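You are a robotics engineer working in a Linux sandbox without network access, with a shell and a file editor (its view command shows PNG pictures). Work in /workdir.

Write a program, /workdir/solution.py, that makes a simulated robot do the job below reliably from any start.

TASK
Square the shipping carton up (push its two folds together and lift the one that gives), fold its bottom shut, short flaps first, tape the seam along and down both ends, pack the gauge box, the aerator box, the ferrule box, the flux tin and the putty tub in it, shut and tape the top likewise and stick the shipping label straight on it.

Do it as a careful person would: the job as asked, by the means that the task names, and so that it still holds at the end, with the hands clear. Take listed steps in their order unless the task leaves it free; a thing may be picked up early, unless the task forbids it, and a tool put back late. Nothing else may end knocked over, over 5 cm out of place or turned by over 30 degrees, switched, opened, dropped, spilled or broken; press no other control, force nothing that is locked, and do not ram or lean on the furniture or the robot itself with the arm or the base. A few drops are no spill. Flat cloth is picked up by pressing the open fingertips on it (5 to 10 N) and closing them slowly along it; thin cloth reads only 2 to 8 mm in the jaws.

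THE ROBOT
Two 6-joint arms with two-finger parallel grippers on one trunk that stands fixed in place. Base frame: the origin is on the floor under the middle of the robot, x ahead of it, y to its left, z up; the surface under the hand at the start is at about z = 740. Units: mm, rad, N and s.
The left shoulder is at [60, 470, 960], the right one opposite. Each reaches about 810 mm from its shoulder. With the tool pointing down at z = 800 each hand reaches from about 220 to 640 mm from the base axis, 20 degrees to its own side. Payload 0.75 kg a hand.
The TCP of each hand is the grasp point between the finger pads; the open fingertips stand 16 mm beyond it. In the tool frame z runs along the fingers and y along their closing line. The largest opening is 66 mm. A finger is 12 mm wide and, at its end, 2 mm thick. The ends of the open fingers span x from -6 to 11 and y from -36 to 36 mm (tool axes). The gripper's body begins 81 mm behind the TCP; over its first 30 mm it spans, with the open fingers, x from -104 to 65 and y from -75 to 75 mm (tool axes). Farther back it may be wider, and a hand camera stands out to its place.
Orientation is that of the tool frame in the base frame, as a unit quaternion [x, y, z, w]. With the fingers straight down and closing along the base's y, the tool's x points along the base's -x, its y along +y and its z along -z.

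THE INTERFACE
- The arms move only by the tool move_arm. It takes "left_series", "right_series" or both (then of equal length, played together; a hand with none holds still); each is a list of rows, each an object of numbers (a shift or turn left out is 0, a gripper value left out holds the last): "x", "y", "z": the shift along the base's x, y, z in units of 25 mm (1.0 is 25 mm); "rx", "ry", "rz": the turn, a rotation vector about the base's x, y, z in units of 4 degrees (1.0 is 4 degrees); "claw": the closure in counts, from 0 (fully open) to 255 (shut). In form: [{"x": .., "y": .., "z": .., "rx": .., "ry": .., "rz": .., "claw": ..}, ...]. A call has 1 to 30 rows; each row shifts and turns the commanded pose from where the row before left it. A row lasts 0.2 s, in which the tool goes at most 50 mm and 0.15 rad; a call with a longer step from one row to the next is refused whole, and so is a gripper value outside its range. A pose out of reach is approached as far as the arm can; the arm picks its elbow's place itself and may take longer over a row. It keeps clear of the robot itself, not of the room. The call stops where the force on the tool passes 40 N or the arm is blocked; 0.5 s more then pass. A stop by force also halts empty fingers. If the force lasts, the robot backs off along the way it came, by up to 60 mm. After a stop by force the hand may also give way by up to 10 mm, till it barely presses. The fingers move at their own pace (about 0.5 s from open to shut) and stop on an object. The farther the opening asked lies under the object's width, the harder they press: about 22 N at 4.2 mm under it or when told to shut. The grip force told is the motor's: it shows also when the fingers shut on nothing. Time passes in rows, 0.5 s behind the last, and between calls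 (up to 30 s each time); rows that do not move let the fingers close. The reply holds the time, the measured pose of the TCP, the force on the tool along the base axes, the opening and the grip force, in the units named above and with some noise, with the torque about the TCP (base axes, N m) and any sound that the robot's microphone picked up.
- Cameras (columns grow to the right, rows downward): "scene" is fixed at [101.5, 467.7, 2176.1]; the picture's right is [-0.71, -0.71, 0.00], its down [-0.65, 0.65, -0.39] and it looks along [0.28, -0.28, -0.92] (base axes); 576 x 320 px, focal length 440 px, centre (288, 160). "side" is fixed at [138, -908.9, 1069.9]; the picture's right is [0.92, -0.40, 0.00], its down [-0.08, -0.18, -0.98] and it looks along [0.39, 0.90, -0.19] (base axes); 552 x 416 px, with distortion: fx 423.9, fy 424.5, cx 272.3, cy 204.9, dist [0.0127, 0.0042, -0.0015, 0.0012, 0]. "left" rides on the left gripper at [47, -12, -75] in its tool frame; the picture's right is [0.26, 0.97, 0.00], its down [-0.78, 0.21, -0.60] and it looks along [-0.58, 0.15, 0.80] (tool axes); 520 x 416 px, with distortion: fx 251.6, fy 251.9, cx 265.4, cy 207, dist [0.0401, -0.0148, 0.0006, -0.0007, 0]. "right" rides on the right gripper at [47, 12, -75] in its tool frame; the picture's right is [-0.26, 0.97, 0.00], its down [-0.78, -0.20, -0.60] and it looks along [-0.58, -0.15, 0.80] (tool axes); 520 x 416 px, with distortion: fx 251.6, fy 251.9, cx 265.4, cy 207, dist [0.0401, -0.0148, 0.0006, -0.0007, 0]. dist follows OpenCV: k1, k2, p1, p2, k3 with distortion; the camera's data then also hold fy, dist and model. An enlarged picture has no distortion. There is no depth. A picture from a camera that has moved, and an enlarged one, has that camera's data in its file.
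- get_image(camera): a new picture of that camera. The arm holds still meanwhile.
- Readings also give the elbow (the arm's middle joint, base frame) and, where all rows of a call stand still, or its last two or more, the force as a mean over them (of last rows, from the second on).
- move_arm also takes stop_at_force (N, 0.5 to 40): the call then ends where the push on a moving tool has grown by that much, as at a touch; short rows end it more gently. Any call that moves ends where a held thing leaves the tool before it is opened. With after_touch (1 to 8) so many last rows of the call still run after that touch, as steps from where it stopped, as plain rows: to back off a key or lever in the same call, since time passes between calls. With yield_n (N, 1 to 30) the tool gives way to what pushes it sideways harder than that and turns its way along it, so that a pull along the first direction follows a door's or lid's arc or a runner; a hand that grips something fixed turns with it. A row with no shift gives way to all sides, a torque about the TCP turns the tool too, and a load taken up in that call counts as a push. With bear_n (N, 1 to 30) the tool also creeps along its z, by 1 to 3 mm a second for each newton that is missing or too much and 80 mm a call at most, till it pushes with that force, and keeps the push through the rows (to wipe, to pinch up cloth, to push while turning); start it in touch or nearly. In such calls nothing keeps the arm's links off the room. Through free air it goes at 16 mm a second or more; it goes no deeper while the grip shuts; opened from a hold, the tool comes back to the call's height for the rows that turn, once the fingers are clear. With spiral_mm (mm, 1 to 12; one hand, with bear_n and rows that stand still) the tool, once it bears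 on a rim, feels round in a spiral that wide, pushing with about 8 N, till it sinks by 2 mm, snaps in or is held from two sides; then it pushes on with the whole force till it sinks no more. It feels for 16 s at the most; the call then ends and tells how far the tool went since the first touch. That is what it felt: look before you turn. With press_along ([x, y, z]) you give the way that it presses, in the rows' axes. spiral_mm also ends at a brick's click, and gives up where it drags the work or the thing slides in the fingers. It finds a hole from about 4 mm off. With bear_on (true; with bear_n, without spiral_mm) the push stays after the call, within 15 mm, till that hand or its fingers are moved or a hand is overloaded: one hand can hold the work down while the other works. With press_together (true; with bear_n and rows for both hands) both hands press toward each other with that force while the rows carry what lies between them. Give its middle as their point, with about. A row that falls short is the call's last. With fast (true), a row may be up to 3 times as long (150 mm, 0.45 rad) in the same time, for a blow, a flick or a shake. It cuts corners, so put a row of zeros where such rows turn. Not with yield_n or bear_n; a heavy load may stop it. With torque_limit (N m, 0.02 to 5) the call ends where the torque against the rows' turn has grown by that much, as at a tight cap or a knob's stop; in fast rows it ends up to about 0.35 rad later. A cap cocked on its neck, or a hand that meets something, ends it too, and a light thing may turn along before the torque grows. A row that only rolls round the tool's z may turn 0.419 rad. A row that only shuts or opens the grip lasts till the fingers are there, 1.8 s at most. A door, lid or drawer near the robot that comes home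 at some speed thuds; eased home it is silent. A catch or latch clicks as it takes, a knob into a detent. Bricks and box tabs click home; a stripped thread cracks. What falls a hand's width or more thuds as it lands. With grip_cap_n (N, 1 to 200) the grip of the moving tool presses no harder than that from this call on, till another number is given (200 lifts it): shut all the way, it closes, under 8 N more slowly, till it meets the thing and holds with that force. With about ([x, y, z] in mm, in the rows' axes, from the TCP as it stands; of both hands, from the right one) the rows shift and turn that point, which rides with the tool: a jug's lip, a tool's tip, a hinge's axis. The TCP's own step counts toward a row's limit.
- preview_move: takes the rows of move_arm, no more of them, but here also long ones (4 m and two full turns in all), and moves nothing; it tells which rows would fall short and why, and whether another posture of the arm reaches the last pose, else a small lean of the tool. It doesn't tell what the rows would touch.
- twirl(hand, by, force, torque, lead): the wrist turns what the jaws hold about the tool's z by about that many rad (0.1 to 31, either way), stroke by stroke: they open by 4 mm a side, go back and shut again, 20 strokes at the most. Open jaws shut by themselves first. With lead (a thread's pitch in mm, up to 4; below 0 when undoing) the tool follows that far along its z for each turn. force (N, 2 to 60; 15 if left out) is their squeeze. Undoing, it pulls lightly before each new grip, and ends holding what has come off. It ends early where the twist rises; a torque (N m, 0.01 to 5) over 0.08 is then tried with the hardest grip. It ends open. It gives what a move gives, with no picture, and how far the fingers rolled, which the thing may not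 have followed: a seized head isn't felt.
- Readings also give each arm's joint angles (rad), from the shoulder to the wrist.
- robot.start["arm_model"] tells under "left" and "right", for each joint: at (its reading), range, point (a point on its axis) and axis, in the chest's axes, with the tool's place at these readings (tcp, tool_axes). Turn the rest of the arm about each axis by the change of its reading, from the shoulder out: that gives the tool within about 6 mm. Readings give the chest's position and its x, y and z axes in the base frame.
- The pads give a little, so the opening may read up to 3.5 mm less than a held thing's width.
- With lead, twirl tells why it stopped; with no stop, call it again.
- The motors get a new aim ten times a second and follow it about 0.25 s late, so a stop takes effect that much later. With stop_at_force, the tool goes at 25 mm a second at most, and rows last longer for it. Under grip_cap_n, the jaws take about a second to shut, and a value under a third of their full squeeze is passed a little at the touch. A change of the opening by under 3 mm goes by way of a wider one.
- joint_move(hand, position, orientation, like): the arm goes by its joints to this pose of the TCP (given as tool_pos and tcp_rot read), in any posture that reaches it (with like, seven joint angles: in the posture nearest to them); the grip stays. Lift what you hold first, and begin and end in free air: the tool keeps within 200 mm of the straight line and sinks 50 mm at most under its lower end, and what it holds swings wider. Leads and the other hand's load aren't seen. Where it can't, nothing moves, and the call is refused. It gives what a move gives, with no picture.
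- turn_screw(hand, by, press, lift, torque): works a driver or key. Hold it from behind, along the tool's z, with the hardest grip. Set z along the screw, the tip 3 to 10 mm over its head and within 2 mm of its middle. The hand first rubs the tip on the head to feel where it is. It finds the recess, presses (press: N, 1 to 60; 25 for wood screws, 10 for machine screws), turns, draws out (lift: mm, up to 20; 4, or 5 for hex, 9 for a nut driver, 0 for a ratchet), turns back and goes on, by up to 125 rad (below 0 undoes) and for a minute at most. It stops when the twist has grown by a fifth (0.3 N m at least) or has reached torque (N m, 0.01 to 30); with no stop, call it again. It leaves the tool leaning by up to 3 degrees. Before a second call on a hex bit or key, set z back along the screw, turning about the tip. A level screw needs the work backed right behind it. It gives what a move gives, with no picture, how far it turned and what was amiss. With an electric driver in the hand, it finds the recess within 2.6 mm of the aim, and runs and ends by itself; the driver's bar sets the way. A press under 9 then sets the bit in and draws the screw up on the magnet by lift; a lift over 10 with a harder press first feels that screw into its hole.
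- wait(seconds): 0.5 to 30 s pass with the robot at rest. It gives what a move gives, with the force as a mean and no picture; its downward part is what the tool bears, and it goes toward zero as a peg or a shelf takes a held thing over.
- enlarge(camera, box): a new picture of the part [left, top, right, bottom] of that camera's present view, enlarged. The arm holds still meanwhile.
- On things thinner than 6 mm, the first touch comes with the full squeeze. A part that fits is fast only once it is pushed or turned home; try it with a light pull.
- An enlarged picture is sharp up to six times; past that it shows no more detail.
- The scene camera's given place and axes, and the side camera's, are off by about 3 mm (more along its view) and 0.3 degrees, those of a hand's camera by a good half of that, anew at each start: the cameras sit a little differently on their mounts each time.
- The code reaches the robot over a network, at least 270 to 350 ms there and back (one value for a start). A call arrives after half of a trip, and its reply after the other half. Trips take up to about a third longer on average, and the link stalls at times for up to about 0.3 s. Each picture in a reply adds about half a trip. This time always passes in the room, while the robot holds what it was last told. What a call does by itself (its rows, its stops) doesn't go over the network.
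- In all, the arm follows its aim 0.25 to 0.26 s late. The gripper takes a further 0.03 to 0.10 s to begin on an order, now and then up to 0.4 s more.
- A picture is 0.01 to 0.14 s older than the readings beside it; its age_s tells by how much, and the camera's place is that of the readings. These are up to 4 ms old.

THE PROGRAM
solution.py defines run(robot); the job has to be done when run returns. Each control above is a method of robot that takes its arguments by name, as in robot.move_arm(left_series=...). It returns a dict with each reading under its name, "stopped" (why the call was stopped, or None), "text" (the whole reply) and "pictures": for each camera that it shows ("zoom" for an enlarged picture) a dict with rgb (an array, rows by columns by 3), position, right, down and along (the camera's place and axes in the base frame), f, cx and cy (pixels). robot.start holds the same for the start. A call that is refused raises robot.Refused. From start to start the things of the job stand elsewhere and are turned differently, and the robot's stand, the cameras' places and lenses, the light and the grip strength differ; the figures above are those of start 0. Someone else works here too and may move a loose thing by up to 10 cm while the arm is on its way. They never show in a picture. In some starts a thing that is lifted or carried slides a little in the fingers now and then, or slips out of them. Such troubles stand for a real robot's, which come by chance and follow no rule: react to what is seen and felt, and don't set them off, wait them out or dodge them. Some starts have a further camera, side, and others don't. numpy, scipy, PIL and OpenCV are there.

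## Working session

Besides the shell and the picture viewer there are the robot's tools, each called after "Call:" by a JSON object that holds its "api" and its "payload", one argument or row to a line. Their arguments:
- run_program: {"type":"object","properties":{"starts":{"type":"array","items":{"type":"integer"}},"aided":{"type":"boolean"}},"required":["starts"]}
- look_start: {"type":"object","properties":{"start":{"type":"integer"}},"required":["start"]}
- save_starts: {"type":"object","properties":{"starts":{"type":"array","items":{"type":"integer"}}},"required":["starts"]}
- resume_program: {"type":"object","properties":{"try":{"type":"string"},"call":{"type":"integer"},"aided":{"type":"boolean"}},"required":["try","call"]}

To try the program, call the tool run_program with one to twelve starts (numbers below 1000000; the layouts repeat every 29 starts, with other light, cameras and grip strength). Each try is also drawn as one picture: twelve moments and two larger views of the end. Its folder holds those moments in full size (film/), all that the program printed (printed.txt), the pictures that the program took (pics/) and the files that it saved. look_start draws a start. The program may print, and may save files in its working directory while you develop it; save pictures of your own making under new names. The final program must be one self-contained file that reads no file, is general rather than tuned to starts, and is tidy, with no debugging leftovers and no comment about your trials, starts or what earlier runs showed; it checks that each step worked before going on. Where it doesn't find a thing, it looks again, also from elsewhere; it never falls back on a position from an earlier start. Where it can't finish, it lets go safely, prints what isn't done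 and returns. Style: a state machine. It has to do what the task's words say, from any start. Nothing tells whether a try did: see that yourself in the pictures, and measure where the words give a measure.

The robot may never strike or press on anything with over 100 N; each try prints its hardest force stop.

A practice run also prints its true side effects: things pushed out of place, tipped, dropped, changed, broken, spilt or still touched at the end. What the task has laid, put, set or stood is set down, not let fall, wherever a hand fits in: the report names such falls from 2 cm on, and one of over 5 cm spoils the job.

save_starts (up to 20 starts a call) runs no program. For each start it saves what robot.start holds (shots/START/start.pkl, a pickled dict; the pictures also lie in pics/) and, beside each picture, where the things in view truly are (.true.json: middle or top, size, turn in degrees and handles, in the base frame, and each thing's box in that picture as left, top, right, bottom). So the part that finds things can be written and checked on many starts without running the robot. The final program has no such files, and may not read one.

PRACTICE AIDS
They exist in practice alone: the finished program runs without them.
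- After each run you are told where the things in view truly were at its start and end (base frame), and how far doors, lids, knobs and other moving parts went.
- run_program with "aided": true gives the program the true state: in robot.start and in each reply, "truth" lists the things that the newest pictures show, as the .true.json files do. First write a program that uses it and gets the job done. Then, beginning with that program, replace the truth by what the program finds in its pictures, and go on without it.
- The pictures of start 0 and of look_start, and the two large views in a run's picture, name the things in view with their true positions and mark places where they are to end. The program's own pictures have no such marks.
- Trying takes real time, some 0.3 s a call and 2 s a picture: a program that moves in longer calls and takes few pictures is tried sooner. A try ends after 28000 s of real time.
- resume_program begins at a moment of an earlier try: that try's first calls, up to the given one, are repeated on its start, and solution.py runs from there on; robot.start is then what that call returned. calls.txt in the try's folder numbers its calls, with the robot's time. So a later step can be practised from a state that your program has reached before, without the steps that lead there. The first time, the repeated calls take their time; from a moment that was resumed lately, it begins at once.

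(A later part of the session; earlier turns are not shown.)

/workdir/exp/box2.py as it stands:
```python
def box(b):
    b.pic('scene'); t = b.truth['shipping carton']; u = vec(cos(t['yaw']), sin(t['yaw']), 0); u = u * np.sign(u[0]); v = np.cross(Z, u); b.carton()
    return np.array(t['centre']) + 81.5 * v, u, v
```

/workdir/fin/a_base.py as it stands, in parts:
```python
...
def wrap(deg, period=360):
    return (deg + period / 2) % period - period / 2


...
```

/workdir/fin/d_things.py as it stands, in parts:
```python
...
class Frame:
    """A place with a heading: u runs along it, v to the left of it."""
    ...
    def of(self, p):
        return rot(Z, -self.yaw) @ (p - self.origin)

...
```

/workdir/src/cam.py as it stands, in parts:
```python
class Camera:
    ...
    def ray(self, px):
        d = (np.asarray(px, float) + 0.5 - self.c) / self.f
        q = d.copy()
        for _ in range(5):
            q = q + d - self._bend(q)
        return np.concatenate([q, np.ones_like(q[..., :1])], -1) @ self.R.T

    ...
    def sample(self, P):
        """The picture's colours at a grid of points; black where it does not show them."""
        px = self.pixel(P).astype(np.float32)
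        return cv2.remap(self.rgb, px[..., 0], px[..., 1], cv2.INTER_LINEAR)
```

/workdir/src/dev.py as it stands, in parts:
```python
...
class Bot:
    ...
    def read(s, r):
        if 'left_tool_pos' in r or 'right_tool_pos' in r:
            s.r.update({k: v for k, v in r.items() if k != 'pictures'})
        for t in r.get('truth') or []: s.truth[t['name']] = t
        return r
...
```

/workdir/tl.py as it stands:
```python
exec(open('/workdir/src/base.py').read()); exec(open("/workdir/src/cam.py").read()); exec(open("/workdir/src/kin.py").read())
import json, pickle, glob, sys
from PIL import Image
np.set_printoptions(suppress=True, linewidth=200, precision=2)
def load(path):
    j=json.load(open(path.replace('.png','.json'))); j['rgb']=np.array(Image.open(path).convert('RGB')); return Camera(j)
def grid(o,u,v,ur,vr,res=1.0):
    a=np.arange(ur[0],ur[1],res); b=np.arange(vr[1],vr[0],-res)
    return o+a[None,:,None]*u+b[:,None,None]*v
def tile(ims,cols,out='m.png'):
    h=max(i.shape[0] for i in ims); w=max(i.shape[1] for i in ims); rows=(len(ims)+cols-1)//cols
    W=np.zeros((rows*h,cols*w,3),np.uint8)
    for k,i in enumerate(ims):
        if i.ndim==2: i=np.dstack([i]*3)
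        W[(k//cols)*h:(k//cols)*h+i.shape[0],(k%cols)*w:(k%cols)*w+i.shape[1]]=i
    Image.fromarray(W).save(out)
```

View /workdir/m.png

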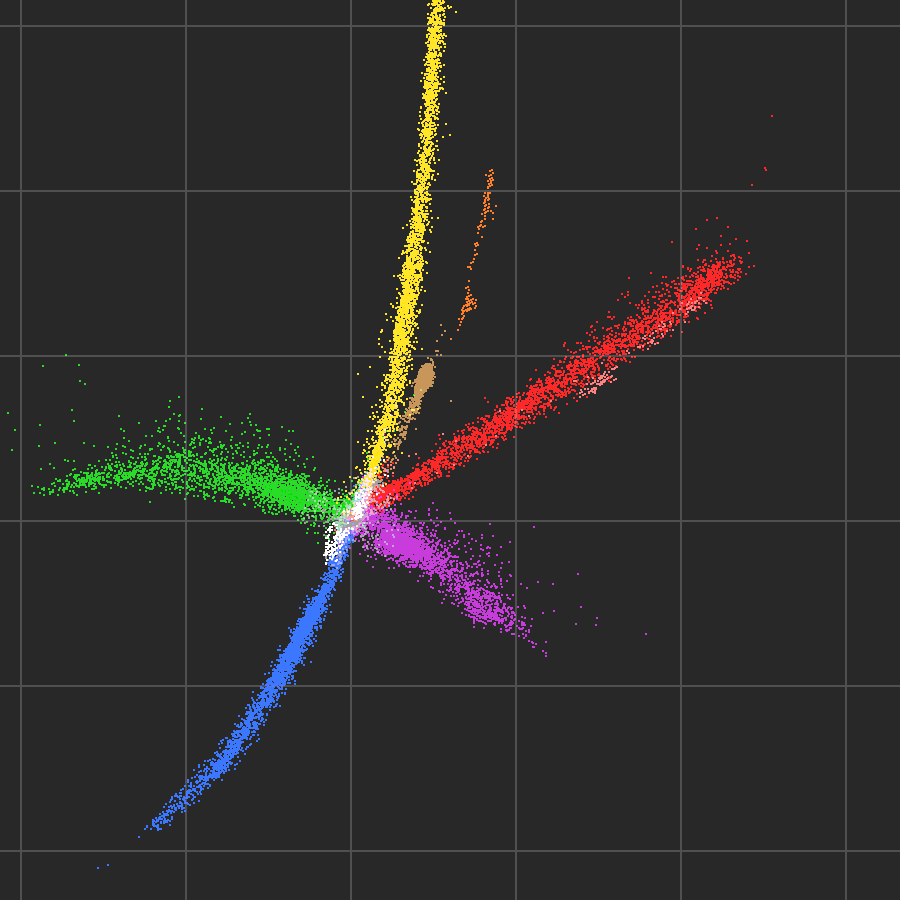

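```bash
cd /workdir && cat > t22.py <<'EOF'
exec(''.join(open(f'fin/{f}').read() for f in ('a_base.py','b_kin.py','c_rig.py','d_things.py','k_tape.py','dev.py')))
import json,glob
st=pickle.loads(pickle.load(open('runs/044_start15/marks.pkl','rb'))['laid']); T=st['truth']
t=T['shipping carton']; F=Frame(t['centre'],wrap(t['yaw'],180))
for n,t in T.items(): print(n[-22:].ljust(22),F.of(np.array(t['centre'])).round(1) if 'carton' in n and 'centre' in t else t.get('centre'),{k:v for k,v in t.items() if k in('size','yaw','tilt','foot_top_z','now','top')})
acc={}
for s in range(29):
    for f in glob.glob(f'shots/{s}/pics/000_*.true.json'):
        T={t['name']:t for t in json.load(open(f))['things']}
        if 'shipping carton' not in T: continue
        t=T['shipping carton']; F=Frame(t['centre'],t['yaw'])
        for n,t in T.items():
            if 'carton' in n and 'centre' in t: acc.setdefault(n,[]).append([*F.of(np.array(t['centre'])),*t['size'],t.get('now',0)])
            if n=='leaflet': acc.setdefault(n,[]).append([*t['centre'],*t['size'],t['tilt']])
for n,v in acc.items(): print(n[-22:].ljust(22),len(v),np.mean(v,0).round(1),np.std(v,0).round(1))
EOF
python3 t22.py; cat exp/e12.py exp/e13.py | cut -c1-260 | head -60; grep -n "def box" -A6 exp/box2.py src/dev.py exp/*.py | cut -c1-260 | head -14
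```

```text
shipping carton        [0. 0. 0.] {'size': [240.0, 101.0, 4.0], 'yaw': 151.0, 'tilt': 90, 'foot_top_z': [742.0, 843.0]}
aerator box            [601.0, 275.0, 755.0] {'size': [60.0, 45.0, 30.0], 'yaw': -17.0, 'tilt': 0, 'foot_top_z': [740.0, 770.0]}
flux tin               [386.0, -67.0, 794.0] {'size': [54.0, 54.0, 24.0], 'yaw': -155.0, 'tilt': 6, 'foot_top_z': [778.0, 810.0]}
shipping label         [381.0, -137.0, 846.0] {'size': [76.0, 114.0, 0.0], 'yaw': -118.0, 'tilt': 2, 'foot_top_z': [845.0, 847.0]}
 carton right top flap [-78.9  86.6  47. ] {'now': 89.9}
g carton back top flap [ -0.2 130.2  51. ] {'now': 90.2}
 carton front top flap [ 0.4 42.5 51. ] {'now': 90.1}
ping carton right wall [-122.3   86.6    0. ] {'now': 89.9}
pping carton back wall [ -0.2 173.7   0. ] {'now': 90.1}
g carton left top flap [79.1 86.2 46. ] {'now': 90.9}
rton front bottom flap [ -1.8  42.4 -50. ] {'now': 90.0}
pping carton left wall [122.1  87.1   0. ] {'now': 89.9}
red tape gun           [459.0, -484.0, 769.0] {'size': [307.0, 125.0, 58.0], 'yaw': 10.0, 'tilt': 0, 'foot_top_z': [740.0, 798.0]}
ferrule box            [400.0, -141.0, 760.0] {'size': [70.0, 40.0, 28.0], 'yaw': -119.0, 'tilt': 6, 'foot_top_z': [743.0, 776.0]}
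arton back bottom flap [ -1.  129.8 -50. ] {'now': 90.0}
arton left bottom flap [ 79.1  86.2 -47. ] {'now': 89.8}
label feeder           [724.0, -388.0, 777.0] {'size': [120.0, 118.0, 75.0], 'yaw': -83.0, 'tilt': 0, 'foot_top_z': [740.0, 815.0]}
leaflet                [793.0, 28.0, 873.0] {'size': [420.0, 193.0, 265.0], 'yaw': -97.0, 'tilt': 0, 'foot_top_z': [740.0, 1005.0]}
def ang(b, name): return b.truth[f'shipping carton {name} flap']['now']
def lean(d, e): return aim(d * cos(e) - Z * sin(e), x=-(d * sin(e) + Z * cos(e)))
def close(b, end='bottom'):
    C, u, v = box(b); O = vec(C[0], C[1], C[2] + 50.5); look = lambda: (b.zp('side', O, 200), b.carton()); see = lambda: (b.pic('scene'), b.carton())
    P = lambda i, j, z: O + i * u + j * v + z * Z
    def L(d, j, z, g, F=0, e=45): return pt(P(d - 116.5, j, z), lean(u, e), (9, 0, 16), -F * Z) + (g,)
    def Rs(d, z, g=66): return pt(P(116.5 - d + g / 2, 33, z), lean(v, 65), (2, 0, 16)) + (g,)
    def Rl(j, z, F=0, i=35, e=45): return pt(P(i, j - 83, z), lean(v, e), (6, 0, 16), -F * Z) + (30,)
    arc = [(-18, 60), (-4, 60), (22, 54), (35, 33), (32, 10), (25, -6)]
    squeeze = [Rs(35, -33), Rs(19, -33, 21)]
    near = [Rl(-22, 60), Rl(-4, 60), Rl(22, 57), Rl(42, 43), Rl(52, 22), Rl(50, 3.5, 8)]
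    far = [L(25, 83 - 33 - j, z, 66, F) for j, z, F in ((-25, 58, 0), (20, 58, 0), (42, 44, 0), (52, 22, 0), (50, 3.5, 10))]
    b.enter('left', [L(-70, 38, 130, 20), L(-18, 38, 60, 20), L(25, 38, -10, 20)] + far); b.enter('right', [Rs(-40, 150), Rs(-30, 60)] + squeeze + [Rs(35, 130), Rl(-30, 130)] + near)
    b.path({'left': [L(-40, 38, 60, 20), L(-18, 38, 60, 20)], 'right': [Rs(-40, 60), Rs(-28, 60)]}); b.settle()
    b.path({'left': [L(d, 38, z, 20) for d, z in arc], 'right': [Rs(d - 3 - 8 * max(0, z - 36) / 24, z) for d, z in arc]}, step=12, still=1); b.show('short'); look()
    b.path({'left': [L(22, 38, -12, 20, 10)]}, step=6)
    b.path({'right': squeeze[:1]}, step=8, still=1); b.show('deep'); see()
    b.path({'right': squeeze[1:]}, step=2, still=2); b.show('squeeze', ['right']); look(); b.call('wait', seconds=15); b.carton()
    b.path({'right': [Rs(35, -33), Rs(35, 20), Rs(35, 125)]}, step=15); see()
    if ang(b, 'right ' + end) < 84 and not DRY: return False
    b.mark('shorts')
    b.path({'right': [Rl(-30, 125), near[0]]}); b.settle(['right'])
    b.path({'right': near[1:]}, step=8, still=1); b.show('near'); look()
    if ang(b, 'front ' + end) < 80 and not DRY: return False
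    b.path({'left': [L(20, 38, 8, 20), L(-30, 38, 40, 20), L(-30, 75, 58, 66), far[0]]}, step=20)
    b.path({'left': far[1:]}, step=8, still=1); b.show('far'); look()
    if ang(b, 'back ' + end) < 80 and not DRY: return False
    b.path({'right': [Rl(40, 40), Rl(-60, 120)]}); see(); b.mark('hold'); return True
def run(robot):
    global RESUME
    RESUME = ('018_start15', 'placed') if not DRY else None; b = Bot(robot)
    try:
        if close(b): take_gun(b, 52); tape(b, -25)
    finally: b.save()
DRY = False
def ang(b, name): return b.truth[f'shipping carton {name} flap']['now']
def lean(d, e): return aim(d * cos(e) - Z * sin(e), x=-(d * sin(e) + Z * cos(e)))
class Top:
    def __init__(s, b):
        s.C, s.u, s.v = box(b); s.O = s.C + 50.5 * Z
    def P(s, i, j, z): return s.O + i * s.u + j * s.v + z * Z
def squeeze(b, gap, sg=-1):
    k = Top(b); u, v = k.u, k.v
    def Rs(d, z, g=66): return pt(k.P(sg * (116.5 - d + g / 2), 33, z), lean(v, 65), (2, 0, 16)) + (g,)
    b.path({'right': [Rs(35, 125), Rs(35, 40)]}); b.settle(['right']); b.path({'right': [Rs(35, -33)]}, step=10, still=1)
    b.path({'right': [Rs(gap - 2, -33, gap)]}, step=3, still=2); b.show('squeeze', ['right']); b.call('wait', seconds=12); b.pic('scene'); b.carton()
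    b.path({'right': [Rs(35, -33), Rs(35, 20), Rs(35, 125)]}, step=15)
def longs(b, end='bottom'):
    k = Top(b); u, v = k.u, k.v; look = lambda: (b.zp('side', k.O, 200), b.carton())
    def at(h, a, r=60, F=0, out=0):
        i = -SIGN[h] * v; n = Z * sin(a) - i * cos(a); p = k.O - 83 * i + r * (Z * cos(a) + i * sin(a)) + (2 + out) * n
        if h == 'left': return pt(p - 45 * u + n * 8 * cos(a), lean(u, 45), (9 * sin(a), 0, 16), -F * n) + (0,)
        return pt(p - 55 * u, lean(v, 45), (6 * sin(a), 0, 16), -F * n) + (40,)
    b.path({h: [up(at(h, 0, out=20), 65), at(h, 0, out=20), at(h, 0, out=8)] for h in SIDES}); b.settle()
    b.path({h: [at(h, 0, F=2), at(h, 15, F=5), at(h, 30, F=6)] for h in SIDES}, step=8, still=3); b.show('long30'); look()
    if min(ang(b, 'front ' + end), ang(b, 'back ' + end)) < 20 and not DRY:
        b.path({h: [at(h, 0, out=20), up(at(h, 0, out=20), 65)] for h in SIDES}, step=15); b.by('left', -150 * u); return False
    b.path({h: [at(h, a, r, F) for a, r, F in ((45, 60, 6), (60, 60, 6), (75, 58, 7), (90, 55, 9))] for h in SIDES}, step=8, still=1); b.show('long90'); look(); b.call('wait', seconds=12)
    b.path({h: [at(h, 70, F=3), at(h, 45), at(h, 35), up(at(h, 35), 50)] for h in SIDES}, step=12); b.by('right', -120 * v + 30 * Z); b.mark('long')
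    k = Top(b); L = lambda z, F=0: pt(k.P(-85, 0, z), lean(u, 45), (9, 0, 16), -F * Z) + (66,)
exp/box2.py:1:def box(b):
exp/box2.py-2-    b.pic('scene'); t = b.truth['shipping carton']; u = vec(cos(t['yaw']), sin(t['yaw']), 0); u = u * np.sign(u[0]); v = np.cross(Z, u); b.carton()
exp/box2.py-3-    return np.array(t['centre']) + 81.5 * v, u, v
--
src/dev.py:166:def box(b):
src/dev.py-167-    b.pic('scene'); t = b.truth['shipping carton']; u = vec(cos(t['yaw']), sin(t['yaw']), 0); v = np.cross(Z, u); b.carton()
src/dev.py-168-    return np.array(t['centre']) + 81.5 * v * b.mem.get('side', 1), u, v
--
exp/box2.py:1:def box(b):
exp/box2.py-2-    b.pic('scene'); t = b.truth['shipping carton']; u = vec(cos(t['yaw']), sin(t['yaw']), 0); u = u * np.sign(u[0]); v = np.cross(Z, u); b.carton()
exp/box2.py-3-    return np.array(t['centre']) + 81.5 * v, u, v
--
exp/pack.py:1:def box(b):
exp/pack.py-2-    b.pic('scene'); t = b.truth['shipping carton']; u = vec(cos(t['yaw']), sin(t['yaw']), 0); u = u * np.sign(u[0]); v = np.cross(Z, u); b.carton()Traceback (most recent call last):
  File "/workdir/t22.py", line 13, in <module>
    if 'carton' in n and 'centre' in t: acc.setdefault(n,[]).append([*F.of(np.array(t['centre'])),*t['size'],t.get('now',0)])
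                                                                                                   ~^^^^^^^^
KeyError: 'size'
```

```bash
cd /workdir
cat > t23.py <<'EOF'
from tl import *
out={}
for s in range(29):
    f=f'shots/{s}/pics/000_left'; im=np.array(Image.open(f+'.png').convert('RGB'))
    for t in json.load(open(f+'.true.json'))['things']:
        if 'carton' in t['name'] or 'box' not in t: continue
        l,tp,r,b=t['box']; cx,cy=(l+r)//2,(tp+b)//2; R=60
        if R<cx<520-R and R<cy<416-R: out.setdefault(t['name'],[]).append((r-l,cv2.resize(im[cy-R:cy+R,cx-R:cx+R],None,fx=1.6,fy=1.6,interpolation=cv2.INTER_CUBIC)))
ims=[]
for n in ('flux tin','putty tub','gauge box','aerator box','ferrule box'): ims+=[i for _,i in sorted(out[n],key=lambda k:-k[0])[:6]]
tile(ims,6)
for f in ('529_scene','530_scene','544_scene','552_side','553_zoom','562_zoom','535_right','543_right','554_right'):
    c=load(f'data/p036/{f}.png'); print(f,c.rgb.shape,c.rgb.mean().round(),np.percentile(c.rgb,[50,99]),c.f,c.c)
c=load('data/p036/552_side.png'); z=load('data/p036/553_zoom.png'); d=z.ray(np.stack(np.meshgrid(np.arange(20,500,20.),np.arange(20,400,20.)),-1)); print(c.sample(z.p+d*1000).mean((0,1)),z.rgb[20:400:20,20:500:20].mean((0,1)))
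for f in glob.glob('shots/*/pics/000_*.true.json'):
    for t in json.load(open(f))['things']:
        if t['name'] in ('leaflet','label feeder') and 'scene' in f: print(f.split('/')[1],t['name'],t['centre'],t['yaw'],t['size'],end='; ')
EOF
python3 t23.py; grep -h -o "leaflet middle [^;]*" -r runs/*/printed.txt | sort | uniq | head
```

```text
529_scene (320, 576, 3) 92.0 [ 93. 204.] [439.6 439.6] [288. 160.]
530_scene (320, 576, 3) 92.0 [ 93. 204.] [439.6 439.6] [288. 160.]
544_scene (320, 576, 3) 93.0 [ 93. 203.] [439.6 439.6] [288. 160.]
552_side (416, 552, 3) 91.0 [ 98. 177.] [511.7 512.3] [272.3 204.9]
553_zoom (417, 552, 3) 70.0 [ 71. 128.] [2172.5 2172.5] [340.6 -48.2]
562_zoom (417, 552, 3) 77.0 [ 81. 148.] [2171.1 2171.1] [537.   76.5]
535_right (416, 520, 3) 97.0 [109. 205.] [251.6 251.9] [265.4 207. ]
543_right (416, 520, 3) 92.0 [ 69. 216.] [251.6 251.9] [265.4 207. ]
554_right (416, 520, 3) 101.0 [ 62. 255.] [251.6 251.9] [265.4 207. ]
[86.57 66.36 47.73] [88.37 68.11 49.25]
```

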